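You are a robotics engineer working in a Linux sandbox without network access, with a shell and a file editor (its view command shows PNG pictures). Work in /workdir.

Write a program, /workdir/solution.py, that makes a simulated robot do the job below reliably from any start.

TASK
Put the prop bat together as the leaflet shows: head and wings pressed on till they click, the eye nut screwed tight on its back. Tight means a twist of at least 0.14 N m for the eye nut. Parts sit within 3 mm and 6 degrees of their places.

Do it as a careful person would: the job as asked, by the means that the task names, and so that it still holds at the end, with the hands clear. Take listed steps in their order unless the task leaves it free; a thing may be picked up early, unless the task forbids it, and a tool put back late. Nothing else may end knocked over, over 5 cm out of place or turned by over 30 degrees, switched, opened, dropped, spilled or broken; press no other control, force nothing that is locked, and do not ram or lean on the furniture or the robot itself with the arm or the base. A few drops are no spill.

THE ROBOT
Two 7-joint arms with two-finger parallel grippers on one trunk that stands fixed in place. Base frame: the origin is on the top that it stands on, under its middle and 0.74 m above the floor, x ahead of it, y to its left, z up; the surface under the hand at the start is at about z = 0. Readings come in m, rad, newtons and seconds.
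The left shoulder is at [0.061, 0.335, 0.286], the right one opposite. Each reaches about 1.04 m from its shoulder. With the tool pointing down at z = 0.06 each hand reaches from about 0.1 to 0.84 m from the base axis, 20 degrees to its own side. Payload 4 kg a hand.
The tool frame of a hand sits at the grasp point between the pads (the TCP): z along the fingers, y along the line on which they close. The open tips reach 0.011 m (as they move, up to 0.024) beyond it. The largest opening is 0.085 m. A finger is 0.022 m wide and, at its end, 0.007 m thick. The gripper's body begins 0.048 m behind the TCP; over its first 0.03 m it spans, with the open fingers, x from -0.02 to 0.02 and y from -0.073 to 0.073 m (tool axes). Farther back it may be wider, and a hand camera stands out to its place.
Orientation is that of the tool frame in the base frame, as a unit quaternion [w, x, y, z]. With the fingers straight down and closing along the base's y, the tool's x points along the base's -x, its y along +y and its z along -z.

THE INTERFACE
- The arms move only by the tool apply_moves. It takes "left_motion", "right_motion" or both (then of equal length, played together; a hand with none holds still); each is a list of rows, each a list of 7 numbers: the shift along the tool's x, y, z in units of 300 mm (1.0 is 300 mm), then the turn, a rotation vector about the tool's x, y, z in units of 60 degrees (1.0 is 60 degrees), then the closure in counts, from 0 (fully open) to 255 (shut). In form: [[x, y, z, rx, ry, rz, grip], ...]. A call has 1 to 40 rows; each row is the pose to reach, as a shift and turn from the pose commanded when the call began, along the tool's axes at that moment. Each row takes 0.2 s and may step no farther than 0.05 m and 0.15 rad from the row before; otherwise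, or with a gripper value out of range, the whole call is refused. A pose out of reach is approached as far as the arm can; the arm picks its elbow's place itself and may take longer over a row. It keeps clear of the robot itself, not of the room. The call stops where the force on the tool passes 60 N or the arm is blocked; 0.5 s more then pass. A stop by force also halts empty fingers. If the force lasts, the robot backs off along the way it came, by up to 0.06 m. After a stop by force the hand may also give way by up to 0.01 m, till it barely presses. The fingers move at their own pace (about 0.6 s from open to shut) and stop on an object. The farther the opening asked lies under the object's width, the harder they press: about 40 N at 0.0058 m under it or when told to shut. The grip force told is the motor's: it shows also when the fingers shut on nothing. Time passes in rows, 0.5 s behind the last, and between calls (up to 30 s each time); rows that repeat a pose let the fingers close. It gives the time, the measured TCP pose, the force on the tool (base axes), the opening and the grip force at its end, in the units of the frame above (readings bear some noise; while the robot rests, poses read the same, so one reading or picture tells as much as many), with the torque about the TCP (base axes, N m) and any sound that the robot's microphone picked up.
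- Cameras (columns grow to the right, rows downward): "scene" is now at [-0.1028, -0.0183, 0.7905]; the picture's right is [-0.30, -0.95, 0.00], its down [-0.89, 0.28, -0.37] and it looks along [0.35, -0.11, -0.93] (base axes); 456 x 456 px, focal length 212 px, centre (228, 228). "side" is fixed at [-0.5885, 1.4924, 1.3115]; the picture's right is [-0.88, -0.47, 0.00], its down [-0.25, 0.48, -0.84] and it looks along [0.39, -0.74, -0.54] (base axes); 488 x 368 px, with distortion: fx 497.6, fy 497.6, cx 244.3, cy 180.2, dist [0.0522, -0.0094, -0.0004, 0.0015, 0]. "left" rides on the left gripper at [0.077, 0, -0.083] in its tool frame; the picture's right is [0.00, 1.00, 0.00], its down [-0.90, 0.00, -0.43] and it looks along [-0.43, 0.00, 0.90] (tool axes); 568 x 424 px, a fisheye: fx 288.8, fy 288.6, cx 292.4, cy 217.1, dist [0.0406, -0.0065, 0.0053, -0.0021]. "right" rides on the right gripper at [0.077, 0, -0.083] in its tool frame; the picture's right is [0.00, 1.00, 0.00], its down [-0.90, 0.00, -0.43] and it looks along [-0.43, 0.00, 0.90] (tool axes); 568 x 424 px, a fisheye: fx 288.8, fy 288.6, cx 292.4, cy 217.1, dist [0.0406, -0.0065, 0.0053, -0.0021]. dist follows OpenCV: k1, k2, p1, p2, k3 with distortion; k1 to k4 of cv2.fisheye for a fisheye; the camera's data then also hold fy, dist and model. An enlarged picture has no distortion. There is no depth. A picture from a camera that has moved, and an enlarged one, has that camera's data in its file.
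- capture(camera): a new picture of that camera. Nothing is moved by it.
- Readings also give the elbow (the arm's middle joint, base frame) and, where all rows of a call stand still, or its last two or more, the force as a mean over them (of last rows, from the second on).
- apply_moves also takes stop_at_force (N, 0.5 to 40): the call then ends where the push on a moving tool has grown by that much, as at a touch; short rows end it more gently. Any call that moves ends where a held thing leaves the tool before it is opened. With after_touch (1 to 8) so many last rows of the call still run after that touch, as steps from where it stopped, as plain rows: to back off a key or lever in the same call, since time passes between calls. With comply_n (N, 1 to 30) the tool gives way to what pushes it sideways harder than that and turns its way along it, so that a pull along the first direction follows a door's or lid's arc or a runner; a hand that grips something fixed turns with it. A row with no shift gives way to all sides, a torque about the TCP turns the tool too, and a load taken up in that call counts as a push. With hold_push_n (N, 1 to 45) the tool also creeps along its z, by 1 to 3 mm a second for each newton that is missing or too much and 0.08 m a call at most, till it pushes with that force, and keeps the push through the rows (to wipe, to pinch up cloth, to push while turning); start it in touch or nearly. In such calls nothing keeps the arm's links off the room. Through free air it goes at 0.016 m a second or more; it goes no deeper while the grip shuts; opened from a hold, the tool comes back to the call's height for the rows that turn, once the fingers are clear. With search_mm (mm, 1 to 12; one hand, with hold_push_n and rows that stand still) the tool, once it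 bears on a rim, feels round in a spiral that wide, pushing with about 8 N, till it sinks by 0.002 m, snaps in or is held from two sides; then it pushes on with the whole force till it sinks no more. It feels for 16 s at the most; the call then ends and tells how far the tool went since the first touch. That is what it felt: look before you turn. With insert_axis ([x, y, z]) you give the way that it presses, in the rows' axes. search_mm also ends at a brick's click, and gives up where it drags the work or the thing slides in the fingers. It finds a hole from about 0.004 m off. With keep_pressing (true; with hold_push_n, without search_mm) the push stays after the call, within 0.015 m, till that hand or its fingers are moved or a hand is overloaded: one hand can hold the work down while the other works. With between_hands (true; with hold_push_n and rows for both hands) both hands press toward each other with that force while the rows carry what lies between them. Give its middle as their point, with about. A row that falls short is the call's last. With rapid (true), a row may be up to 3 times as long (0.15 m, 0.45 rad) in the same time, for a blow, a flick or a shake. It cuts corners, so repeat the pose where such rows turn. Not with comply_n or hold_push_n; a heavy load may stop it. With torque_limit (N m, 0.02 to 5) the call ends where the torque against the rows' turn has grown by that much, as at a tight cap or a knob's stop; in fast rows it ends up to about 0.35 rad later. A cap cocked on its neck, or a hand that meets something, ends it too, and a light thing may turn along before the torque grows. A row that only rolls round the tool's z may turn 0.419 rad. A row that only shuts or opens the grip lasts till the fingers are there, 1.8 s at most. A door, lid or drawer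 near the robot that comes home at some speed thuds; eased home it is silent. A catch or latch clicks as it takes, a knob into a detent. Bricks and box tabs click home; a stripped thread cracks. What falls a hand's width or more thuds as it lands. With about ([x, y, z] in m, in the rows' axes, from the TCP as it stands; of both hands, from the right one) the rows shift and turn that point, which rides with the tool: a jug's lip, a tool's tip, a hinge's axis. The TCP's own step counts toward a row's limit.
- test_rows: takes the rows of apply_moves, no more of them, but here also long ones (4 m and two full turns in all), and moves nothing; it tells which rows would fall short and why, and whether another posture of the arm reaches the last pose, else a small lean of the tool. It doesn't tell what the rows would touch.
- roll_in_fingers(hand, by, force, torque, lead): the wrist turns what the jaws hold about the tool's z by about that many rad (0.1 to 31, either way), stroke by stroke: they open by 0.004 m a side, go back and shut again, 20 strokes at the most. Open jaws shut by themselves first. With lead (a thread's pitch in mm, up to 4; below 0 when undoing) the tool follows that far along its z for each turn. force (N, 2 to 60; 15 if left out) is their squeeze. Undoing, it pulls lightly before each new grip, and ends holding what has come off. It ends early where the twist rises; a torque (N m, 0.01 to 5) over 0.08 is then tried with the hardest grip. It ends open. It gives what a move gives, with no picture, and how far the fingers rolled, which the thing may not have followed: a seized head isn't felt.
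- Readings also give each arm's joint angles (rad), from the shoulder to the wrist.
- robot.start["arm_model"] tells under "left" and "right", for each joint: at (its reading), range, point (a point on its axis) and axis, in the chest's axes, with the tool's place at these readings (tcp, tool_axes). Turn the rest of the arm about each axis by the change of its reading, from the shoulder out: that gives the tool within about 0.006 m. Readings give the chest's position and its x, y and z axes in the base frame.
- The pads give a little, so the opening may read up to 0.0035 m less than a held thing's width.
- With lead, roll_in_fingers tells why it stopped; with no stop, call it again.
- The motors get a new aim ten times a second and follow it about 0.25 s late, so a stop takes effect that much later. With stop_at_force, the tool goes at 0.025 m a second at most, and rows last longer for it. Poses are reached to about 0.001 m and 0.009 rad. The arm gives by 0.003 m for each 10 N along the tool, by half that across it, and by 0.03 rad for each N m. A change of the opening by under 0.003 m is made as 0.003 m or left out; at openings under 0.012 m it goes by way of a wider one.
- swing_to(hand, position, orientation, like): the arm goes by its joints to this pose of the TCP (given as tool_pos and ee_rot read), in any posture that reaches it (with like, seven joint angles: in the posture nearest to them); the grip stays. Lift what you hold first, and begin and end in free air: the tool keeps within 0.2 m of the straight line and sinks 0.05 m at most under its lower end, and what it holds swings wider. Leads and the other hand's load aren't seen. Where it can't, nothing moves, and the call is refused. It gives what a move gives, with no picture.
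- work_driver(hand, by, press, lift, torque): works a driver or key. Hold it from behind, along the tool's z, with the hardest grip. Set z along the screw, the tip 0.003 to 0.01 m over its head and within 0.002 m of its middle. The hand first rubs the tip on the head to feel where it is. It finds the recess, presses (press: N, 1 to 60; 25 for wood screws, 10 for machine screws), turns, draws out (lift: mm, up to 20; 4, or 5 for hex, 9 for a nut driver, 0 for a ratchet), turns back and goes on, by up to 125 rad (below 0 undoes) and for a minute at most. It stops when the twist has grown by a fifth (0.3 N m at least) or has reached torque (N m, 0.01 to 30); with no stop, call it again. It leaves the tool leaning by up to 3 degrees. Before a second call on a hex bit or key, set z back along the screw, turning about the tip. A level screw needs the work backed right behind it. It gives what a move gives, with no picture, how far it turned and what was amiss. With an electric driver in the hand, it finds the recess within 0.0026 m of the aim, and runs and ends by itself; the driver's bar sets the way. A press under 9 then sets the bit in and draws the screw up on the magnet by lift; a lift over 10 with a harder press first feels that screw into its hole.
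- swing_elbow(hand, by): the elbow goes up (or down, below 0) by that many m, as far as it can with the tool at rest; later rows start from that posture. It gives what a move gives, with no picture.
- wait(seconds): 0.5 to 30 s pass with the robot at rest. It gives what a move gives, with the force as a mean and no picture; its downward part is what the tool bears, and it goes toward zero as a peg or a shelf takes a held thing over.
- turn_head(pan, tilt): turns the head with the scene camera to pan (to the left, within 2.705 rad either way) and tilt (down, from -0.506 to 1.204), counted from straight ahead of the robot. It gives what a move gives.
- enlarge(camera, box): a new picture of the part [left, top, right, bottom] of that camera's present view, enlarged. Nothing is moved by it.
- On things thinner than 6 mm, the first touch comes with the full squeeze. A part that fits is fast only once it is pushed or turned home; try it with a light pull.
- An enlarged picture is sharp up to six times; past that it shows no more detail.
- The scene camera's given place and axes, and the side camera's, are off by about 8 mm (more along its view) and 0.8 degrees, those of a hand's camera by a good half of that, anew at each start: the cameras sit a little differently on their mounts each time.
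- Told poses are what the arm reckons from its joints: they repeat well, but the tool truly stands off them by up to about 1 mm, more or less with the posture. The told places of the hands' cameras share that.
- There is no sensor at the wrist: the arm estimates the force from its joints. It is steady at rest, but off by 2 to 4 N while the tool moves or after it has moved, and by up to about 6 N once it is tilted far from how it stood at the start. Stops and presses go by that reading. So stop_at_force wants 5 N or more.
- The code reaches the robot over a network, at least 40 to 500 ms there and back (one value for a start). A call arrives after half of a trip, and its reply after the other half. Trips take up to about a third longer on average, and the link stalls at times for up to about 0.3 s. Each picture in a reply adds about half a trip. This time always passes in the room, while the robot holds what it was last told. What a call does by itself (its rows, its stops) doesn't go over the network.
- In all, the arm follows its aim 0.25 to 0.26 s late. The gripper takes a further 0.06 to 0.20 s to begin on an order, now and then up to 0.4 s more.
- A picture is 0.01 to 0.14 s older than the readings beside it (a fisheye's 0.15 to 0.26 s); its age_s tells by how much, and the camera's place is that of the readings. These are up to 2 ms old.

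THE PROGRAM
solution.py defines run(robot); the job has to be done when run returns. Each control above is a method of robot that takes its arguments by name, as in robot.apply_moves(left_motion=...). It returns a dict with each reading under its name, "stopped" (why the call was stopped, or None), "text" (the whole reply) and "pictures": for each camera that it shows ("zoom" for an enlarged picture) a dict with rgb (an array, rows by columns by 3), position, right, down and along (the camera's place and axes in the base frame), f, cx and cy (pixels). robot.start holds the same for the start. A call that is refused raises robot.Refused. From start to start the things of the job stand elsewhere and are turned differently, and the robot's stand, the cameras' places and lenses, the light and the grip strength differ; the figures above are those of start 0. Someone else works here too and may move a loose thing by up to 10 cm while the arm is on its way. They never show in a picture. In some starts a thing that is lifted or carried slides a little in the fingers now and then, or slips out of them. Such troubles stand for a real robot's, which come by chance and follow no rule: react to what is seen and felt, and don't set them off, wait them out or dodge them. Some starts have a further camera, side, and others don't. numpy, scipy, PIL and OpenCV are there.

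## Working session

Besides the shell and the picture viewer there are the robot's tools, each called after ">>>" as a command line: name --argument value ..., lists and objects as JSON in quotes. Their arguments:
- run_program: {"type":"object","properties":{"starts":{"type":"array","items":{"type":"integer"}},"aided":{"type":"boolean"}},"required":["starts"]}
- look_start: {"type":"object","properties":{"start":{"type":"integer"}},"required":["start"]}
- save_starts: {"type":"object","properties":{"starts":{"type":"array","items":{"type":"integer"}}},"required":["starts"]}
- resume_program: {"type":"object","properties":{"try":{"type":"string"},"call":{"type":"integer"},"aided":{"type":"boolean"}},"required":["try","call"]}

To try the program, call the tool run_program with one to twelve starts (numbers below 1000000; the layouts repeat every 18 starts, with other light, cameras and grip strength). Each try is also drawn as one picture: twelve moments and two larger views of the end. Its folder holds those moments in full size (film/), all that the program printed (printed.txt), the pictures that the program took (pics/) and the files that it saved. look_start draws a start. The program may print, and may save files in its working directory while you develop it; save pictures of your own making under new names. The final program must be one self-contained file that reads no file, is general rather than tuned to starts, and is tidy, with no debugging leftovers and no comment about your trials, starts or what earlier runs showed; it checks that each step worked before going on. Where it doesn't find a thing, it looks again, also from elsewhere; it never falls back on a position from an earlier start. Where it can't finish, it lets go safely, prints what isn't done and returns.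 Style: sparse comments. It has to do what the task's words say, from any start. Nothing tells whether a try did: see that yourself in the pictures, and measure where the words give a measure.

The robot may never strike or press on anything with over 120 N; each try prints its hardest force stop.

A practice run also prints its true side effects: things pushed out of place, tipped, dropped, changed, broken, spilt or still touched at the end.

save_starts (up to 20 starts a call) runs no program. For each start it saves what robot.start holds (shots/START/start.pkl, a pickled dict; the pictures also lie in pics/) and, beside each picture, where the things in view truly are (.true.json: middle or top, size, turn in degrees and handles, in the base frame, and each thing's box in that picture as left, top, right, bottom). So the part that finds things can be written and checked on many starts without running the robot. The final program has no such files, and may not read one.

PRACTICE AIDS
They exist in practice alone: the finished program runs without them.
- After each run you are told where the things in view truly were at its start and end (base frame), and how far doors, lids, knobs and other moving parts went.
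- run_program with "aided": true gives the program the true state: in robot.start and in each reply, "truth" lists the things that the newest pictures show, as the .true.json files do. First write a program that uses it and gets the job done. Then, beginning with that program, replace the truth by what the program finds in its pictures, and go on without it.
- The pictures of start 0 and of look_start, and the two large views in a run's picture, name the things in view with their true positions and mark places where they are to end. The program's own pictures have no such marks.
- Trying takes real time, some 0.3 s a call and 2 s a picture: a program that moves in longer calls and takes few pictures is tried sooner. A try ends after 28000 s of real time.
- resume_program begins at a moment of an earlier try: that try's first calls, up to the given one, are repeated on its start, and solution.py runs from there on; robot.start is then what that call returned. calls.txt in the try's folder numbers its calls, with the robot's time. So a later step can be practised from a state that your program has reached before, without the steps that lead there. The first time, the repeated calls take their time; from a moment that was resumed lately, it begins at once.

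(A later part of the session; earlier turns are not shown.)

```bash
cd /workdir; wc -l src/*.py dev/*.py; cat runs/019_start1/trace.txt | head -200; ls runs/019_start1
```

```text
    78 src/a_math.py
   128 src/b_shapes.py
   182 src/c_vision.py
    77 src/d_room.py
   220 src/e_arm.py
    61 src/f_parts.py
   152 src/g_plan.py
   330 src/h_job.py
    72 dev/base.py
    68 dev/d1.py
    16 dev/e1.py
    32 dev/e2.py
    19 dev/e3.py
    22 dev/e4.py
    27 dev/e5.py
    27 dev/e6.py
    16 dev/e7.py
    18 dev/e8.py
    74 dev/fitgeo.py
    98 dev/geo.py
    50 dev/kin.py
    33 dev/layouts.py
    17 dev/lg.py
    28 dev/ns.py
    17 dev/rec.py
    18 dev/sheet.py
    31 dev/t1.py
    16 dev/t10.py
    54 dev/t11.py
    11 dev/t12.py
    27 dev/t2.py
    33 dev/t3.py
    16 dev/t4.py
     6 dev/t5.py
    31 dev/t6.py
    30 dev/t7.py
    17 dev/t8.py
    25 dev/t9.py
    84 dev/trace.py
  2261 total
   0  scan (1, -0.2)
   9   calibrate -> True pic 3 q 0.97/0.52
  11   examine -> head [334.6 -88.    7.6] y25 t70 pic 5 q 1.00/1.00 err [ 1.3 -1.7  0.1] yaw 0.2 tilt 69.9/71
  12   examine -> left wing [ 239.  -126.4    0.1] y128 t0 pic 6 q 0.81/1.00 0.81/1.00 err [ 0.8 -1.1 -0.5] yaw -0.7 tilt 0.4/0
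  13   examine -> right wing [ 298.1 -254.5    0.2] y91 t0 pic 7 q 0.93/1.00 err [ 0.7 -0.3  0. ] yaw 0.4 tilt 0.1/0
  14   examine -> eye nut [ 444.  -128.2   10.2] y-88 t104 pic 8 q 0.69/1.00 0.74/1.00 0.49/1.00 err [ 0.9 -2.3 -0.2] yaw -1.5 tilt 103.6/102
  14  scan (1, 0.05)
  19   examine -> body [273.4 118.6  -0.2] y90 t0 pic 10 q 0.97/1.00 err [ 1.4 -1.9 -0.2] yaw -0.4 tilt 0.1/0
  19  scan (1, -0.45)
  23  scan (1, -0.7)
  27  scan (0, -0.2)
  36   calibrate -> True pic 15 q 1.00/0.52
  37  scan (0, 0.05)
  41  scan (0, 0.3)
  45  scan (0, 0.55)
  49  find_missing []
  49  step head right g5 > [350. -60.   0.] y30 t0
  56    examine -> head [333.8 -85.8   6.5] y25 t71 pic 20 q 0.99/1.00 err [ 0.4  0.3 -1.3] yaw 0.2 tilt 70.8/71
  63   take -> z 27.7 F [-1.8 -0.7  0.4] gap 37.4 g 29 off [0.5 0.  0.1] [-0.3  0.2  0.1] q3 -0.1
  67   in_hand -> pic 21 q 1.00/0.77 moved [-1.2 -0.   1.1] [-0.7 -0.2  0.5] err [ 0.1 -1.  -0.4] yaw 0.3 tilt 0.4/0 gap 37.4
  76  SETBACK in next_move no way to take the eye nut and fit it
  76  step head right g0 seat 0
  84    examine -> head [349.3 -59.   -0.6] y29 t0 pic 22 q 1.00/1.00 err [ 0.  -0.3 -0.9] yaw -0.6 tilt 0.4/0
  94   take -> z 37.0 F [-0.3  0.7  0.5] gap 37.4 g 29 off [-0.   0.   0.1] [ 0.  -0.2 -0.3] q3 -0.0
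  98     in_hand -> pic 23 q 0.99/0.78 moved [-0.4  0.1  0.5] [-0.2  0.1  0.1] err [-0.  -0.1 -1.7] yaw -0.5 tilt 0.4/0 gap 37.4
 104    line_up -> pic 24 q 0.96/1.00 body err [-0.8  0.6 -0.3] yaw -0.4 tilt 0.1/0 off [-0.  -0.  12.7] home z 89.7 z 102.4 F [-0.2 -0.1 -0.6] gap 37.4 g 28
 105    nudge -> [-0.  -0.  -8.7] z 95.7 F [-1.  -0.7  3.7] gap 37.4 g 29
 106    nudge -> [-0.  -0.  -1.5] z 95.2 F [-1.1 -1.3  4.8] gap 37.4 g 29
 107    nudge -> [-0.  -0.  -1.5] z 94.8 F [-1.6 -2.1  8.1] gap 37.4 g 29
 108    nudge -> [-0.  -0.  -1.5] z 93.8 F [-1.3 -2.4  9.7] gap 37.4 g 29
 109    nudge -> [-0.  -0.  -1.5] z 93.4 F [-1.6 -3.2 10.7] gap 37.4 g 29
 110    nudge -> [-0.  -0.  -1.5] z 93.0 F [-0.4 -3.3 10.9] gap 37.4 g 29
 111    nudge -> [-0.  -0.  -1.5] z 92.8 F [-1.8 -4.1 13.7] gap 37.4 g 29
 112    nudge -> [-0.  -0.  -1.5] z 92.5 F [-0.9 -4.8 15. ] gap 37.4 g 29
 113     EVENT apply_moves None ['heard: snap']
 113    nudge -> [-0.  -0.  -1.5] z 88.7 F [-0.8 -3.8 11.7] gap 37.4 g 29
 114    nudge -> [0. 0. 7.] z 88.8 F [ 1.3 -0.5 -0.4] gap 37.4 g 29
 117  step left wing left g0 seat 0
 126    examine -> left wing [ 237.2 -125.4   -0.8] y128 t0 pic 25 q 0.59/1.00 0.96/1.00 err [-1.   0.  -0.9] yaw -0.8 tilt 0.2/0
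 136   take -> z 29.2 F [ 0.1  0.2 -0.6] gap 15.9 g 29 off [-0.6  0.   0.2] [-0.2 -0.1 -0.2] q3 -0.0
 140     in_hand -> pic 26 q 0.97/0.60 moved [-0.2  0.   1.1] [-0.   0.3  0.2] err [-0.1  0.8 -1.6] yaw -0.4 tilt 0.3/0 gap 15.9
 147    line_up -> pic 27 q 0.95/0.77 body err [-0.   0.3 -1. ] yaw -0.5 tilt 0.2/0 off [-0.4 -0.7 13.2] home z 88.0 z 101.2 F [-0.2  0.3 -1.2] gap 15.9 g 29
 148    nudge -> [-0.  -0.  -9.2] z 91.9 F [ 0.4  0.4 -1. ] gap 15.9 g 29
 149    nudge -> [-0.  -0.  -1.5] z 90.7 F [ 0.2  0.4 -1.2] gap 15.9 g 29
 150    nudge -> [-0.  -0.  -1.5] z 89.4 F [-0.2  0.3 -0.6] gap 15.9 g 29
 151    nudge -> [-0.  -0.  -1.5] z 88.6 F [-0.3  0.5  1.8] gap 15.9 g 29
 152    nudge -> [-0.  -0.  -1.5] z 88.4 F [-0.5  1.1  5.2] gap 15.9 g 29
 153    nudge -> [-0.  -0.  -1.5] z 88.3 F [-1.3  2.  11.3] gap 15.9 g 29
 154    nudge -> [-0.  -0.  -1.5] z 88.2 F [-1.5  2.3 14.1] gap 15.9 g 29
 155    nudge -> [-0.  -0.  -1.5] z 87.8 F [ 0.3  3.1 17.1] gap 15.9 g 29
 156     EVENT apply_moves None ['heard: snap']
 156    nudge -> [-0.  -0.  -1.5] z 87.0 F [-1.9  3.8 21.2] gap 15.9 g 29
 157    nudge -> [0. 0. 7.] z 87.0 F [-0.1  0.3 -0.2] gap 15.9 g 29
 160  step right wing left g0 seat 0
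 168    examine -> right wing [ 297.9 -253.7   -0.8] y92 t0 pic 28 q 0.97/1.00 err [ 0.5  0.7 -0.8] yaw 0.5 tilt 0.2/0
 182   SETBACK in take the right wing was not gripped well
 182  step right wing right g2 seat 0
 191    examine -> right wing None pic 29 q 0.04/0.53 0.09/0.94  guess err [40.5 31.7 -0.8] yaw -3.5 tilt 0.2/0
 191    find_missing ['right wing']
 191     scan (0, -0.2)
 199      examine -> right wing [ 257.  -289.1   -0.1] y96 t0 pic 31 q 0.99/1.00 err [-0.4  1.1 -0.5] yaw 0.8 tilt 0.1/0
 199   take -> None
 199  step right wing right g2 seat 0
 206    examine -> right wing None pic 32 q 0.66/0.33 0.36/0.91  guess err [-0.4  1.1 -0.5] yaw 0.8 tilt 0.1/0
 206    find_missing ['right wing']
 206     scan (0, -0.2)
 214      examine -> right wing [ 257.7 -288.6   -0.1] y96 t0 pic 34 q 0.98/1.00 err [ 0.3  1.6 -0.5] yaw 0.8 tilt 0.1/0
 214   take -> None
 214  step right wing right g2 seat 0
 221    examine -> right wing None pic 35 q 0.58/0.43 0.22/0.96  guess err [ 0.3  1.6 -0.5] yaw 0.8 tilt 0.1/0
 221    find_missing ['right wing']
 221     scan (0, -0.2)
 229      examine -> right wing [ 257.5 -288.8   -0.3] y96 t0 pic 37 q 0.98/1.00 err [ 0.1  1.5 -0.6] yaw 0.9 tilt 0.1/0
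 229   take -> None
 229  step right wing right g2 seat 0
 236    examine -> right wing None pic 38 q 0.63/0.43 0.19/1.00  guess err [ 0.1  1.5 -0.6] yaw 0.9 tilt 0.1/0
 236    find_missing ['right wing']
 236     scan (0, -0.2)
 244      examine -> right wing [ 257.5 -289.2   -0.1] y96 t0 pic 40 q 0.98/1.00 err [ 0.1  0.9 -0.5] yaw 0.8 tilt 0.1/0
 244   take -> None
 244  step right wing right g2 seat 0
 251    examine -> right wing None pic 41 q 0.58/0.35 0.25/0.92  guess err [ 0.1  0.9 -0.5] yaw 0.8 tilt 0.1/0
 251    find_missing ['right wing']
 251     scan (0, -0.2)
 259      examine -> right wing [ 258.3 -289.3   -0.2] y96 t0 pic 43 q 0.97/1.00 err [ 0.9  1.  -0.5] yaw 1.0 tilt 0.1/0
 259   take -> None
 259  step right wing right g2 seat 0
 266    examine -> right wing None pic 44 q 0.61/0.36 0.12/0.88  guess err [ 0.9  1.  -0.5] yaw 1.0 tilt 0.1/0
 266    find_missing ['right wing']
 266     scan (0, -0.2)
 274      examine -> right wing [ 257.8 -288.3   -0.3] y96 t0 pic 46 q 0.97/1.00 err [ 0.4  2.  -0.6] yaw 1.0 tilt 0.1/0
 274   take -> None
 274  step right wing right g2 seat 0
 281    examine -> right wing None pic 47 q 0.58/0.37 0.22/0.94  guess err [ 0.4  2.  -0.6] yaw 1.0 tilt 0.1/0
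 281    find_missing ['right wing']
 281     scan (0, -0.2)
 289      examine -> right wing [ 257.5 -289.4   -0.1] y96 t0 pic 49 q 0.96/1.00 err [ 0.1  0.9 -0.4] yaw 0.9 tilt 0.1/0
 289   take -> None
 289  step right wing right g2 seat 0
 296    examine -> right wing None pic 50 q 0.60/0.37 0.21/0.94  guess err [ 0.1  0.9 -0.4] yaw 0.9 tilt 0.1/0
 296    find_missing ['right wing']
 296     scan (0, -0.2)
 304      examine -> right wing [ 257.7 -289.3   -0.2] y96 t0 pic 52 q 0.98/1.00 err [ 0.3  1.  -0.5] yaw 0.9 tilt 0.1/0
 304   take -> None
 304  step right wing right g2 seat 0
 311    examine -> right wing None pic 53 q 0.60/0.35 0.35/0.90  guess err [ 0.3  1.  -0.5] yaw 0.9 tilt 0.1/0
 311    find_missing ['right wing']
 311     scan (0, -0.2)
 319      examine -> right wing [ 258.  -288.8   -0.3] y96 t0 pic 55 q 0.97/1.00 err [ 0.6  1.3 -0.6] yaw 0.8 tilt 0.1/0
 319   take -> None
 320  END [('head', True), ('left wing', True), ('right wing', False), ('eye nut', False)] False cpu 25 pics 55
calls.txt
film
film.png
fits.pkl
pics
printed.txt
solution.py
trace.txt
```

```bash
cd /workdir; cat src/a_math.py src/b_shapes.py src/c_vision.py
```

```text
"""Assembles the prop bat: head, left wing, right wing, eye nut."""
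import copy
import itertools
from collections import namedtuple

import cv2
import numpy as np
from numpy.linalg import inv, norm
from scipy import ndimage
from scipy.spatial import ConvexHull
from scipy.spatial.transform import Rotation

MM = 1e-3
DEG = np.pi / 180
UP = np.array([0.0, 0.0, 1.0])

Fit = namedtuple('Fit', 'pose matched seen')
Grasp = namedtuple('Grasp', 'pose width opening mounts cost')


class Setback(Exception):
    """A step did not work out and may be tried again."""


# ---------------------------------------------------------------- poses

def pose(at=(0, 0, 0), turn=(0, 0, 0)):
    T = np.eye(4)
    T[:3, :3] = Rotation.from_rotvec(turn).as_matrix()
    T[:3, 3] = at
    return T


def frame(x, y, z, at):
    T = np.eye(4)
    T[:3, :3] = Rotation.from_matrix(np.column_stack([x, y, z])).as_matrix()
    T[:3, 3] = at
    return T


def flat(x, y, yaw, z=0.0):
    return pose((x, y, z), (0, 0, yaw))


def raised(T, dz):
    return pose((0, 0, dz)) @ T


def carry(T, points):
    return points @ np.swapaxes(T[..., :3, :3], -1, -2) + T[..., None, :3, 3]


def turn_of(T):
    return Rotation.from_matrix(T[..., :3, :3]).as_rotvec()


def yaw_of(T):
    return np.arctan2(T[1, 0], T[0, 0])


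def wrap(angle):
    return (angle + np.pi) % (2 * np.pi) - np.pi


def unit(v):
    return np.asarray(v, float) / norm(v)


def apart(A, B):
    return norm(A[:3, 3] - B[:3, 3]), norm(turn_of(inv(A) @ B))


def blend(A, B, share):
    D = inv(A) @ B
    return A @ pose(D[:3, 3] * share, turn_of(D) * share)


FINGERS_DOWN = pose(turn=(np.pi, 0, 0))


# ---------------------------------------------------------------- shapes (mm)

def box(x, y, z):
    return np.array([[a, b, c] for a in x for b in y for c in z], float)


def ball(centre, radii, n=20):
    u, v = np.meshgrid(np.arange(n) * 2 * np.pi / n, np.linspace(-1, 1, n // 2 + 1)[1:-1] * np.pi / 2)
    points = np.c_[(np.cos(u) * np.cos(v)).ravel(), (np.sin(u) * np.cos(v)).ravel(), np.sin(v).ravel()]
    return centre + np.vstack([points, UP, -UP]) * radii


def rod(a, b, radius, n=12):
    axis = unit(np.subtract(b, a))
    u = unit(np.cross(axis, UP if abs(axis[2]) < 0.9 else [0, 1, 0]))
    t = np.arange(n) * 2 * np.pi / n
    rim = radius * (np.outer(np.cos(t), u) + np.outer(np.sin(t), np.cross(axis, u)))
    return np.vstack([a + rim, b + rim])


def mirrored(hulls):
    return [h * [1, -1, 1] for h in hulls]


class Shape:
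    """A union of convex hulls; the outline of `extra` ones is not looked for in pictures."""

    def __init__(self, hulls, extra=(), dark=True):
        self.dark, self.shown = dark, len(hulls)
        self.hulls = [h * MM for h in [*hulls, *extra]]
        self.points = np.vstack(self.hulls)
        self.middle = (self.points.min(0) + self.points.max(0)) / 2
        self.radius = norm(self.points - self.middle, axis=1).max()
        ends, faces = [], []
        for points in self.hulls[:self.shown]:
            hull = ConvexHull(points)
            normal = hull.equations[:, :3]
            for j in range(3):
                other = hull.neighbors[:, j]
                keep = (other > np.arange(len(other))) & ((normal * normal[other]).sum(1) < 0.99999)
                ends.append(points[hull.simplices[keep][:, [(j + 1) % 3, (j + 2) % 3]]])
                faces.append(np.stack([normal[keep], normal[other[keep]]], 1))
        self.ends, self.faces = np.vstack(ends), np.vstack(faces)

    def centre(self, T):
        return carry(T, self.middle[None])[0]


def body_hulls():
    side = [box((4.7, 11.1), (27.8, 34.1), (53, 66.7)),
            rod((-32, 7, 55.3), (-49.8, 16.9, 54), 2), rod((-49.8, 16.9, 54), (-59.7, 14, 50), 2)]
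    return [ball((-4, 0, 58), (38.6, 19.7, 17.7), 28), box((20, 57.3), (-8.8, 8.8), (46, 51.2)),
            box((-0.6, 16.6), (-39.3, 39.3), (51.8, 57.2)), box((45.7, 52), (-3.1, 3.1), (47, 60.6)),
            rod((-12, 0, 65), (-12, 0, 76.8), 7.9, 24), rod((-12, 0, 70), (-12, 0, 82.7), 2.8, 16),
            *side, *mirrored(side)]


def head_hulls():
    side = [np.vstack([ball((-1.2, 10.1, 33.5), (3.6, 7.9, 6.8), 8), ball((-1.2, 15.4, 49.2), 0.4, 6)]),
            ball((13.2, 7.4, 27), 3, 10)]
    return [box((-7.7, 7.7), (-7.7, 7.7), (0, 11.1)), ball((1.9, 0, 22.3), (14.9, 16, 13), 24),
            ball((15.8, 0, 18.6), (8, 7.5, 6), 16), *side, *mirrored(side)]


def wing_hulls():
    def skin(*corners):
        return np.array([[x, y, z] for x, y in corners for z in (0, 2.1)])

    edge = [(-33.8, 8.3), (-25.8, 28.5), (-25.4, 39.5), (-29.9, 49.1), (-43.7, 61.3), (-28.2, 70.9), (-22, 80.7),
            (-24.4, 93.3), (-28.9, 103.8), (-10.1, 103.5), (-1.6, 107.3), (4.4, 114.4), (11.4, 135), (28.5, 99.2)]
    root, elbow, wrist = (2.2, 8), (8.9, 29.7), (29.1, 60.1)
    ribs = [(wrist, (37.1, 59.4)), (wrist, (-44.3, 61.1)), (wrist, (-28.8, 104.1)), (wrist, (26.8, 99.9)),
            ((26.8, 99.9), (10.3, 134.5))]
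    hulls = [box((-7.7, 7.7), (-7.7, 7.7), (0, 15.3)), skin(edge[0], root, elbow), skin(edge[0], wrist, elbow),
             rod((*root, 2.8), (*elbow, 2.8), 4.4), rod((*elbow, 2.8), (*wrist, 2.8), 4.4)]
    hulls += [skin(wrist, a, b) for a, b in zip(edge, edge[1:])]
    return hulls + [rod((*a, 1.5), (*b, 1.5), 1.7, 8) for a, b in ribs]


def nut_hulls():
    def section(angle):
        t = np.arange(12) * np.pi / 6
        r = 11.4 + 3 * np.cos(t)
        return np.c_[r * np.cos(angle), 3 * np.sin(t), 21.5 + r * np.sin(angle)]

    ring = [np.vstack([section(a), section(a + np.pi / 9)]) for a in np.arange(18) * np.pi / 9]
    return [rod((0, 0, 0), (0, 0, 7.6), 8.5, 24), *ring]


def tip_reach(gap):
    """How far the finger tips stand beyond the TCP at this opening (m)."""
    return np.sqrt(0.0575 ** 2 - (gap / 2 - 0.0057) ** 2) - 0.0332


def fingers(gap):
    h, t = gap / 2 / MM, tip_reach(gap) / MM + 1.85
    y = (h, h + 6.6)
    pad = np.vstack([box((-10.85, 10.85), y, (t - 37.3, t - 4.4)), box((-9.6, 9.6), y, (t - 1.3,)),
                     box((-6.4, 6.4), y, (t,))])
    links = [np.vstack([box((-8, 8), (h + 6, h + 13), (t - 5,)), box((-8, 8), (h + 6, h + 17), (t - 40,))]),
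             np.vstack([box((-20, 20), (h + 0.5, h + 15), (t - 58,)), box((-20, 20), (6, 68), (-76,)),
                        box((-14, 14), (h + 1, h + 33), (t - 39, t - 56))])]
    palm = np.vstack([box((-20, 20), (-33, 33), (-60,)), rod((0, 0, -72), (0, 0, -90), 38)])
    return Shape([pad, *mirrored([pad])], [*links, *mirrored(links), palm])


def hand_points(gap):
    """Points on the finger tips, and on the rest of the hand up to the wrist (m)."""
    def pair(*offsets):
        return [sign * offset for offset in offsets for sign in (-1, 1)]

    h, t = gap / 2 / MM, tip_reach(gap) / MM
    wide = 65 + h / 5
    tips = box((-11, 0, 11), pair(h, h + 12), (t, t - 18))
    rest = [box((-14, 14), pair(h + 17), (t - 30,)), box((-14, 14), pair(h + 28), (t - 40,)),
            box((-16, 0, 16), pair(h / 2 + 45), (-45,)), box((-20, 0, 20), pair(wide, wide / 2), (-68,)),
            box((60, 80, 98), (-22, 0, 22), (-78,)), box((98,), (-22, 22), (-115,)), box((80,), (-45, 0, 45), (-140, -165)),
            box((-55,), (-25, 0, 25), (-80, -120)), rod((0, 0, -100), (0, 0, -150), 47, 12),
            rod((0, 0, -200), (0, 0, -250), 48, 8), rod((0, 0, -295), (0, 0, -340), 55, 8)]
    return tips * MM, np.vstack(rest) * MM


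def pad_points(*gaps):
    """The corners of the finger tips at these openings (m)."""
    return np.vstack([box((-x, x), (-y, y), (tip_reach(gap) + z,)) for gap in gaps
                      for x, z in ((0.0105, 0), (0.0064, 0.0018)) for y in (gap / 2, gap / 2 + 0.0066)])


# ---------------------------------------------------------------- pictures

class Picture:
    def __init__(self, data, camera):
        self.data, self.camera = data, camera
        self.size = data['rgb'].shape[:2]
        self.log = np.log(cv2.GaussianBlur(data['rgb'].astype(np.float32), (0, 0), 1.0) + 12)
        self.hidden = np.zeros(self.size, bool)
        self.ground = np.ones(self.size, bool)

    def project(self, points):
        return project(self.data, self.camera, points)

    def per_metre(self, point):
        return self.data['f'] / norm(point - self.camera[:3, 3])

    def cover(self, hulls, T, grow=0):
        mask = np.zeros(self.size, np.uint8)
        for hull in hulls:
            corners = np.round(self.project(carry(T, hull)).clip(-2e4, 2e4) * 16).astype(np.int32)
            cv2.fillConvexPoly(mask, cv2.convexHull(corners), 1, cv2.LINE_8, 4)
        return cv2.dilate(mask, np.ones((2 * int(grow) + 1,) * 2, np.uint8)) > 0

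    def without(self, shape, T, margin=2 * MM):
        """A copy in which this shape hides what lies behind it."""
        other = copy.copy(self)
        other.hidden = self.hidden | self.cover(shape.hulls, T, 2 + margin * self.per_metre(shape.centre(T)))
        return other


def camera_of(data):
    return frame(*(data[key] for key in ('right', 'down', 'along', 'position')))


def project(lens, camera, points):
    p = carry(inv(camera), points)
    xy = p[..., :2] / np.maximum(p[..., 2:], 1e-3)
    if lens.get('model') == 'fisheye':
        r = norm(xy, axis=-1, keepdims=True) + 1e-12
        t = np.arctan(r)
        xy = xy / r * t * np.polyval([*lens['dist'][::-1], 1], t * t)
    return xy * [lens['f'], lens.get('fy', lens['f'])] + [lens['cx'] - 0.5, lens['cy'] - 0.5]


def sample(image, uv, outside=0):
    return cv2.remap(image.astype(np.float32), np.ascontiguousarray(uv, np.float32), None, cv2.INTER_LINEAR,
                     borderMode=cv2.BORDER_CONSTANT, borderValue=(outside,) * 3)


def gradient(image):
    return np.stack([cv2.Sobel(image, cv2.CV_32F, *way) for way in ((1, 0), (0, 1))], -1) / 8


def outline(picture, shape, T, count=260):
    """Points of the shape's silhouette, their pixels and the outward directions there."""
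    eye = carry(inv(T), picture.camera[None, :3, 3])[0]
    facing = np.einsum('ijk,ik->ij', shape.faces, eye - shape.ends[:, 0]) > 0
    rim = facing[:, 0] != facing[:, 1]
    ends, outward = shape.ends[rim], shape.faces[rim].sum(1)
    chord = np.diff(picture.project(carry(T, ends)), axis=1)[:, 0]
    length = norm(chord, axis=1) + 1e-9
    run = np.cumsum(length)
    at = (np.arange(3 * count) + 0.5) * run[-1] / (3 * count)
    k = np.searchsorted(run, at)
    points = ends[k, 1] + ((run[k] - at) / length[k])[:, None] * (ends[k, 0] - ends[k, 1])
    uv = picture.project(carry(T, points))
    normal = chord[k][:, ::-1] * [1, -1] / length[k, None]
    normal *= np.sign(((picture.project(carry(T, points + 1e-4 * outward[k])) - uv) * normal).sum(1))[:, None]
    keep = sample(picture.cover(shape.hulls, T), (uv + 2 * normal)[None])[0] < 0.5
    keep[0] |= not keep.any()
    return points[keep], uv[keep], normal[keep]


def find_edges(picture, uv, normal, width, dark):
    """Offset and strength of the best edge within `width` pixels along each normal."""
    steps = np.arange(-width - 4, width + 4.01, 0.5)
    profile = sample(picture.log, uv[:, None] + steps[:, None] * normal[:, None], np.nan)
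    slope = np.nan_to_num(2 * ndimage.gaussian_filter1d(profile, 2.0, axis=1, order=1))
    light = slope.mean(-1)
    colour = ((slope - light[..., None]) ** 2).sum(-1)
    strength = np.sqrt(light ** 2 + 9 * colour) * (np.where(light > 0, 1, 0.25) if dark else 1)
    peak = (strength >= np.roll(strength, 1, 1)) & (strength >= np.roll(strength, -1, 1)) & (abs(steps) <= width)
    score = strength * peak * np.exp(-0.75 * (steps / width) ** 2)
    k, row = score.argmax(1).clip(1, len(steps) - 2), np.arange(len(uv))
    a, b, c = (strength[row, k + j] for j in (-1, 0, 1))
    return steps[k] + (0.25 * (a - c) / np.minimum(a - 2 * b + c, -1e-9)).clip(-0.5, 0.5), b * (score.max(1) > 0)


def fit(sights, T, doubt, widths=(4, 4, 2.5, 2.5, 1.5, 1, 1, 0.6, 0.6), pivot=None):
    """Fits the pose T to the outlines in (picture, shape) pairs, looking `widths` mm to either side in turn.
    `doubt` says how far T may be off along and about the pivot's axes (mm, degrees)."""
    pivot = pose(sights[0][1].centre(T)) if pivot is None else pivot
    first, state = inv(pivot) @ T, np.zeros(6)
    for width in widths:
        H = np.diag(1 / np.square(np.multiply(doubt, [MM] * 3 + [DEG] * 3)))
        g = -H @ state
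        matched = seen = total = 0
        for picture, shape in sights:
            points, uv, normal = outline(picture, shape, T)
            total += len(uv)
            free = sample(picture.hidden, uv[None], 1)[0] < 0.5
            if free.sum() < 8:
                continue
            points, uv, normal = points[free], uv[free], normal[free]
            scale = picture.per_metre(carry(T, points).mean(0))
            pixels = max(2.5, width * MM * scale)
            offset, strength = find_edges(picture, uv, normal, pixels, shape.dark)
            moved = [pivot @ pose(s[:3], s[3:]) @ first for s in state + 1e-5 * np.eye(6)]
            J = ((picture.project(carry(np.array(moved), points)) - uv) * normal).sum(-1).T / 1e-5
            weight = np.minimum(strength / 0.03, 1) / (1 + (offset / (0.3 * pixels)) ** 2)
            weight /= 12 * (0.08 * MM * scale + 0.2) ** 2
            H += J.T @ (J * weight[:, None])
            g += J.T @ (weight * offset)
            matched += np.sum((abs(offset) < 0.4 * MM * scale + 0.6) & (strength > 0.02))
            seen += len(uv)
        state += np.linalg.solve(H, g)
        T = pivot @ pose(state[:3], state[3:]) @ first
    return Fit(T, matched / max(seen, 1), seen / total)


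def search(picture, shape, rests, centre, reach):
    """Matches the shape's outline in each rest and heading within `reach` of a place on the table.
    Gives the best score (0 to 1) and pose of each rest."""
    cell = shape.radius / 22
    n, margin, sectors = int(reach / cell) + 1, 36, 16
    ticks = np.arange(-n - margin, n + margin + 1) * cell
    eye = picture.camera[:3, 3]

    def gather(images, places):
        places = np.round(places).astype(int).clip(-margin, margin) + margin
        return sum(im[v:v + 2 * n + 1, u:u + 2 * n + 1] for im, (u, v) in zip(images, places)) / len(places)

    found = []
    for rest in rests:
        middle = shape.centre(rest)
        origin = np.r_[centre[:2], middle[2]]
        uv = picture.project(origin + np.stack([*np.meshgrid(ticks, ticks), np.zeros((len(ticks),) * 2)], -1))
        blurred = cv2.GaussianBlur(picture.log.mean(-1), (0, 0), 0.3 + 0.4 * cell * picture.per_metre(origin))
        slope = np.nan_to_num(gradient(sample(blurred, uv, np.nan)))
        size = norm(slope, axis=-1)
        weight = np.clip((size - 0.012) / 0.03, 0, 1) * (sample(picture.hidden, uv, 1) < 0.5)
        ground = sample(picture.ground, uv)
        answers = []
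        for angle in np.arange(sectors) * 2 * np.pi / sectors:
            agree = slope @ np.float32([np.cos(angle), np.sin(angle)]) / (size + 1e-6)
            agree = (agree.clip(0) if shape.dark else agree) ** 6 * weight
            answers.append(cv2.GaussianBlur(cv2.dilate(agree, np.ones((3, 3))), (0, 0), 0.8))
        to_pixels = (picture.project(origin + cell * np.eye(3)[:2]) - picture.project(origin[None])).T
        best = 0.0, None
        for yaw in np.arange(0, 360, 8) * DEG:
            T = flat(*centre[:2], yaw) @ flat(*-middle[:2], 0) @ rest
            points, _, normal = outline(picture, shape, T, 50)
            ray = carry(T, points) - eye
            at = (eye + ray * (middle[2] - eye[2]) / ray[:, 2:] - origin)[:, :2] / cell
            normal = normal @ to_pixels
            normal /= norm(normal, axis=1, keepdims=True) + 1e-12
            sector = np.round(np.arctan2(normal[:, 1], normal[:, 0]) * sectors / (2 * np.pi)).astype(int) % sectors
            around = (at * 1.15 + 6 * MM / cell * normal)[::3]
            score = gather([answers[s] for s in sector], at) * gather([ground] * len(around), around).clip(0, 0.4) / 0.4
            v, u = np.unravel_index(score.argmax(), score.shape)
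            if score[v, u] > best[0] and len(points) > 15:
                best = float(score[v, u]), pose(((u - n) * cell, (v - n) * cell, 0)) @ T
        found.append(best)
    return found


def warmth(picture):
    return cv2.GaussianBlur(picture.log[..., 0] - picture.log[..., 2], (0, 0), 1.3)


def bare_table(picture, tint):
    """The pixels that show the table top, which has this warmth, or the blue tape on it."""
    off, light = warmth(picture) - tint, picture.log.mean(-1)
    table = (abs(off) < 0.025) & ~picture.hidden
    if table.sum() < 500:
        return np.zeros(picture.size, bool)
    usual = abs(light - np.median(light[table]) + 0.08) < 0.32
    tape = ndimage.binary_opening((off < -0.2) & usual, np.ones((3, 3)))
    labels = ndimage.label(table & usual | ndimage.binary_dilation(tape, np.ones((9, 9))) & ~picture.hidden)[0]
    return (labels > 0) & (np.bincount(labels.ravel()) > 3000)[labels]
```

```bash
cd /workdir; cat src/d_room.py src/e_arm.py
```

```text
# ---------------------------------------------------------------- the table as a map of heights

CELL, CORNER, CELLS = 5 * MM, np.array([-0.25, -1.1]), (230, 440)
GRID = CORNER + CELL * np.indices(CELLS).transpose(1, 2, 0)


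def cell_of(points):
    return tuple(((points[..., k] - CORNER[k]) / CELL + 0.5).astype(int).clip(0, CELLS[k] - 1) for k in (0, 1))


def footprint(points):
    mask = np.zeros(CELLS, np.uint8)
    corners = np.round((points[:, 1::-1] - CORNER[::-1]) / CELL * 16).astype(np.int32)
    return cv2.fillConvexPoly(mask, cv2.convexHull(corners), 1, cv2.LINE_8, 4) > 0


def widened(layer, cells):
    return cv2.dilate(layer.astype(np.float32), cv2.getStructuringElement(cv2.MORPH_ELLIPSE, (2 * cells + 1,) * 2))


def with_hulls(heights, hulls, T=np.eye(4)):
    for points in hulls:
        points = carry(T, points)
        heights = np.maximum(heights, footprint(points) * points[:, 2].max())
    return heights


def carve(views):
    """Takes for an obstacle whatever the views did not see the table through; the leaflets lean back.
    Gives the heights and the cells that show bare table."""
    def votes(z, masks):
        points = np.dstack([GRID, np.full(CELLS, z)])
        return np.sum([sample(mask, view.project(points)) > 0.5 for view, mask in zip(views, masks)], 0)

    grounds = [view.ground for view in views]
    bare = votes(0, grounds) >= np.maximum(0.5 * votes(0, [~view.hidden for view in views]), 1)
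    top = GRID[ndimage.binary_opening(bare, np.ones((7, 7)))]
    table = ndimage.binary_erosion(footprint(np.vstack([top, top + [1, 0]])), np.ones((7, 7)), border_value=1)
    solid = ndimage.binary_opening(~bare & table, np.ones((3, 3)))
    heights = solid * 0.09
    leaflets = ndimage.binary_opening(solid, np.ones((31, 1)))
    depth = np.cumsum(leaflets, 0)
    slope = np.where(leaflets, 0.02 + 2.75 * CELL * (depth - np.maximum.accumulate(depth * ~leaflets, 0)), np.inf)
    grounds = [ndimage.binary_erosion(mask, np.ones((5, 5))) for mask in grounds]
    for z in np.arange(0.09, 0.27, 0.02):
        solid &= votes(z, grounds) == 0
        heights[solid] = z + 0.02
    return np.minimum(heights, slope), table & (heights == 0)


def with_robot(heights, shoulders):
    """Puts the robot's own mast and arm bases into the map."""
    for place in [np.zeros(3), *shoulders]:
        heights = heights * (norm(GRID - place[:2], axis=-1) > 0.09)
    mast = [rod((0, 0, 0), (0, 0, 65), 49, 24), box((-100, 70), (-28, 28), (0, 103)), rod((-5, 0, 0), (-50, 0, 350), 18)]
    return with_hulls(heights, [h * MM for h in mast] + [rod(p * [1, 1, 0], p + 0.05 * UP, 0.047, 24) for p in shoulders])


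class Obstacles:
    """Says how near sets of points come to the things on the table: 0 is well clear, infinite is a clash."""

    def __init__(self, heights):
        self.layers = [(widened(heights, 5), 0.25), (widened(heights, 2), 2.0), (heights, np.inf)]

    def cost(self, T, points, slack=4 * MM):
        p = carry(T, points)
        cells, z = cell_of(p), np.maximum(p[..., 2], 1e-4) if slack == 0 else p[..., 2] - slack
        return np.max([np.where((layer[cells] > z).any(-1), price, 0) for layer, price in self.layers], 0)

    def hand_cost(self, T, opening):
        tips, rest = hand_points(opening)
        return np.maximum(self.cost(T, tips, 0), self.cost(T, rest))

    def bare(self, T, points):
        return ~(self.layers[0][0][cell_of(carry(T, points))] > 0).any(-1)


# ---------------------------------------------------------------- arms

def link(axis, angle, length=0.0):
    """Poses that turn about y (1) or z (2) and then go along the new z."""
    i, j = (axis + 1) % 3, (axis + 2) % 3
    T = np.broadcast_to(np.eye(4), np.shape(angle) + (4, 4)).copy()
    T[..., i, i] = T[..., j, j] = np.cos(angle)
    T[..., j, i], T[..., i, j] = np.sin(angle), -np.sin(angle)
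    T[..., :3, 3] = T[..., :3, 2] * length
    return T


def paced(path, stride, swing):
    """Picks poses from a dense path, at most `stride` and `swing` apart."""
    effort = np.cumsum([0] + [max(np.divide(apart(a, b), (stride, swing))) + 1e-9 for a, b in zip(path, path[1:])])
    count = int(np.ceil(effort[-1]))
    places = np.interp(np.arange(1, count + 1) * effort[-1] / count, effort, np.arange(len(path)))
    return [blend(path[int(k)], path[min(int(k) + 1, len(path) - 1)], k % 1) for k in places]


class Arm:
    UPPER, FORE, HAND = 0.421, 0.314, 0.3095
    HIGH, OPEN = 0.36, 0.085

    def __init__(self, robot, side):
        model = robot.start['arm_model'][side]
        self.robot, self.side, self.state = robot, side, robot.start
        self.shoulder = np.r_[model['point'][0][:2], 0] + robot.start['chest position']
        self.sense = np.sign(model['axis'][0][2])
        self.lens = robot.start['pictures'][side]
        self.camera = inv(self.pose) @ camera_of(self.lens)
        self.count, self.tint, self.parked, self.calibrated = 0, None, False, False

    @property
    def pose(self):
        w, x, y, z = self.reading('ee_rot')
        return pose(self.reading('tool_pos'), Rotation.from_quat([x, y, z, w]).as_rotvec())

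    @property
    def gap(self):
        return float(self.reading('finger_gap'))

    def reading(self, name):
        return np.array(self.state[f'{self.side}_{name}'])

    # The postures meant here have the elbow straight above the arm: the third joint stays at zero.

    def joints(self, T):
        d = T[..., :3, 3] - self.HAND * T[..., :3, 2] - self.shoulder
        bend = np.arccos((((d ** 2).sum(-1) - self.UPPER ** 2 - self.FORE ** 2) / (2 * self.UPPER * self.FORE)).clip(-1, 1))
        swivel = np.arctan2(d[..., 1], d[..., 0])
        lean = np.arctan2(norm(d[..., :2], axis=-1), d[..., 2]) - np.arctan2(
            self.FORE * np.sin(bend), self.UPPER + self.FORE * np.cos(bend))
        M = link(1, -lean - bend) @ link(2, -swivel) @ T
        return np.stack([swivel, lean, 0 * lean, bend, -np.arctan2(M[..., 1, 2], M[..., 0, 2]),
                         np.arccos(M[..., 2, 2].clip(-1, 1)), np.arctan2(M[..., 2, 1], M[..., 2, 0])], -1)

    def forward(self, q):
        return (pose(self.shoulder) @ link(2, q[..., 0]) @ link(1, q[..., 1], self.UPPER) @ link(1, q[..., 3], self.FORE)
                @ link(2, -q[..., 4]) @ link(1, q[..., 5], self.HAND) @ link(2, np.pi - q[..., 6]))

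    def roll(self):
        """The last joint's angle that the present pose would have, counted on from the one it has."""
        actual = self.sense * self.reading('joint angles')[6]
        return actual + wrap(self.joints(self.pose)[6] - actual)

    def strain(self, T):
        """0 for easy poses, up to 1 near the ends of the joints, infinite beyond."""
        q = self.joints(T)
        room = np.min([2.1 - abs(q[..., 0]), q[..., 1] + 0.6, (q[..., 3] - 0.4) * 0.6, (2.5 - q[..., 3]) * 1.5,
                       2.7 - abs(q[..., 4]), q[..., 5] - 0.15, 2.0 - q[..., 5], 2.9 - abs(q[..., 6])], 0)
        return np.where(room > 0, (1 - room / 0.5).clip(0) ** 2, np.inf)

    def rows(self, path):
        steps = inv(self.pose) @ np.array(path)
        return [[*shift, *turn, self.count] for shift, turn in
                zip((steps[:, :3, 3] / 0.3).tolist(), (turn_of(steps) / (60 * DEG)).tolist())]

    def apply(self, rows, **options):
        self.parked = False
        self.state = self.robot.apply_moves(**{f'{self.side}_motion': rows}, **options)
        return self.state

    def follow(self, poses, **options):
        for k in range(0, len(poses), 18):
            reply = self.apply(self.rows(poses[k:k + 18] + poses[k:k + 18][-1:]), **options)
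            if reply['stopped'] or 'out of reach' in reply['text']:
                raise Setback(f'the {self.side} arm was held up')

    def move(self, goal, stride=0.02, **options):
        self.follow(paced([self.pose, goal], stride, 0.1), **options)

    def settle(self, goal):
        for _ in range(4):
            shift, turn = apart(self.pose, goal)
            if shift < 0.4 * MM and turn < 0.6 * DEG:
                return
            self.move(goal)

    def nudge(self, shift, stride=2 * MM, **options):
        """Shifts the commanded pose, which in contact is not the measured one."""
        count = int(np.ceil(norm(shift) / stride))
        poses = [pose(np.multiply(shift, k / count)) @ self.pose for k in [*range(1, count + 1), count, count]]
        return self.apply(self.rows(poses), **options)

    def grip(self, opening):
        self.count = int(np.clip(round((0.0852 - opening) / 0.000336), 0, 255)) if opening else 255
        for _ in range(2):
            self.apply([[0.0] * 6 + [self.count]])

    def can_follow(self, poses):
        rows = self.rows(poses[::-max(2, len(poses) // 30)][::-1])
        try:
            return 'every row is in reach' in self.robot.test_rows(**{f'{self.side}_motion': rows})['text']
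        except self.robot.Refused:
            return False

    def way(self, goal, obstacles, load=None):
        """A low and clear way up, across and down to the goal, or None."""
        start, roll, shares = self.pose, self.roll(), np.linspace(0, 1, 50)[:, None]
        best = np.inf, None
        for level in (0.0, 0.07, 0.09, 0.12, 0.16, 0.21, 0.28, self.HIGH):
            ends = np.array([raised(T, max(0, level - T[2, 3])) for T in (start, goal)])
            a, b = self.joints(ends)
            a[6] = roll + wrap(a[6] - roll)
            across = self.forward(a + shares * (b - a))
            miss = ends[:, :3, 3] - across[[0, -1], :3, 3]
            across[:, :3, 3] += miss[0] + shares * (miss[1] - miss[0])
            across[:, 2, 3] = np.linspace(*ends[:, 2, 3], len(across))
            cost = obstacles.hand_cost(across, self.gap)
            if load is not None:
                cost += obstacles.cost(across, load, 10 * MM)
            cost = cost.max() + cost.mean() + 4 * level + 3 * np.isinf(self.strain(across)).mean()
            if cost < best[0]:
                best = cost, np.concatenate([start[None], across, goal[None]])
        return best[1]

    def travel(self, goal, obstacles, load=None):
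        """Goes to the goal round the obstacles; `load` holds points of what is carried, in the tool frame."""
        for last_try in (False, True):
            path = self.way(goal, obstacles, load)
            if path is None:
                break
            poses = paced(path, *((0.045, 0.13) if load is None else (0.03, 0.1)))
            if self.can_follow(poses):
                return self.follow(poses)
            if not last_try:
                self.state = self.robot.swing_elbow(hand=self.side, by=0.3)
        raise Setback(f'the {self.side} arm found no way')

    def above(self, T, roll=None):
        """An easy pose, high over the table, from which T is reached directly."""
        q = self.joints(T)
        radius = np.clip(norm(T[:2, 3] - self.shoulder[:2]), 0.3, 0.5)
        roll = np.clip(q[6] if roll is None else roll, -2.7, 2.7)
        return flat(*self.shoulder[:2], q[0]) @ flat(radius, 0, roll, self.HIGH) @ FINGERS_DOWN

    def rise(self, obstacles):
        if self.pose[2, 3] < self.HIGH - 0.03:
            try:
                self.travel(self.above(self.pose, self.roll()), obstacles)
            except Setback:
                self.apply(self.rows(paced([self.pose, raised(self.pose, self.HIGH - self.pose[2, 3])], 0.04, 0.1)))
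        if self.pose[2, 3] < self.HIGH - 0.05:
            raise Setback(f'the {self.side} arm could not rise')

    def swing(self, goal, obstacles):
        """Rises, then goes by the joints to a high pose and into the usual posture."""
        self.rise(obstacles)
        self.parked = False
        x, y, z, w = Rotation.from_matrix(goal[:3, :3]).as_quat().tolist()
        like = self.joints(goal) * [self.sense, 1, 1, 1, self.sense, 1, self.sense]
        try:
            self.state = self.robot.swing_to(hand=self.side, position=goal[:3, 3].tolist(), orientation=[w, x, y, z],
                                             like=like.tolist())
        except self.robot.Refused:
            self.travel(goal, obstacles)
        if apart(self.pose, goal)[0] > 0.03:
            raise Setback(f'the {self.side} arm could not swing over')

    def park(self, obstacles):
        if not self.parked:
            outward = flat(*self.shoulder[:2], 1.1 * np.sign(self.shoulder[1]))
            self.swing(outward @ pose((0.45, 0, 0.4)) @ FINGERS_DOWN, obstacles)
            self.parked = True

    def capture(self):
        return self.picture(self.robot.capture(camera=self.side))

    def look(self, points, margin=0.012):
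        """An enlarged picture of these points."""
        camera = self.pose @ self.camera
        uv = project(self.lens, camera, points)
        low, high = uv.min(0), uv.max(0)
        size = np.array(self.lens['rgb'].shape[1::-1])
        half = (high - low).max() / 2 + margin * self.lens['f'] / norm(points.mean(0) - camera[:3, 3])
        half = np.clip(half, 30, size.min() / 2)
        middle = np.clip((low + high) / 2, half, size - half)
        window = np.round(np.r_[middle - half, middle + half]).astype(int).tolist()
        return self.picture(self.robot.enlarge(camera=self.side, box=window))

    def picture(self, reply):
        data = next(iter(reply['pictures'].values()))
        return Picture(data, self.pose @ self.camera).without(fingers(self.gap), self.pose, 1.2 * MM)

    def calibrate(self):
        """Finds how the camera sits on its mount from the outlines of the finger pads."""
        sights = []
        for opening in (0.028, self.OPEN):
            self.grip(opening)
            shape = fingers(self.gap)
            for pads in [shape.hulls[:2]] if opening < 0.05 else [shape.hulls[:1], shape.hulls[1:2]]:
                data = self.look(carry(self.pose, np.vstack(pads))).data
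                sights.append((Picture(data, np.eye(4)), shape))
        found = fit(sights, inv(self.camera), (3, 3.5, 7, 0.3, 0.3, 0.05),
                    (14, 14, 10, 6, 4, 2.5, 1.5, 1, 0.6, 0.6, 0.4, 0.4), pivot=np.eye(4))
        if found.matched > 0.85:
            self.camera, self.calibrated = inv(found.pose), True
```

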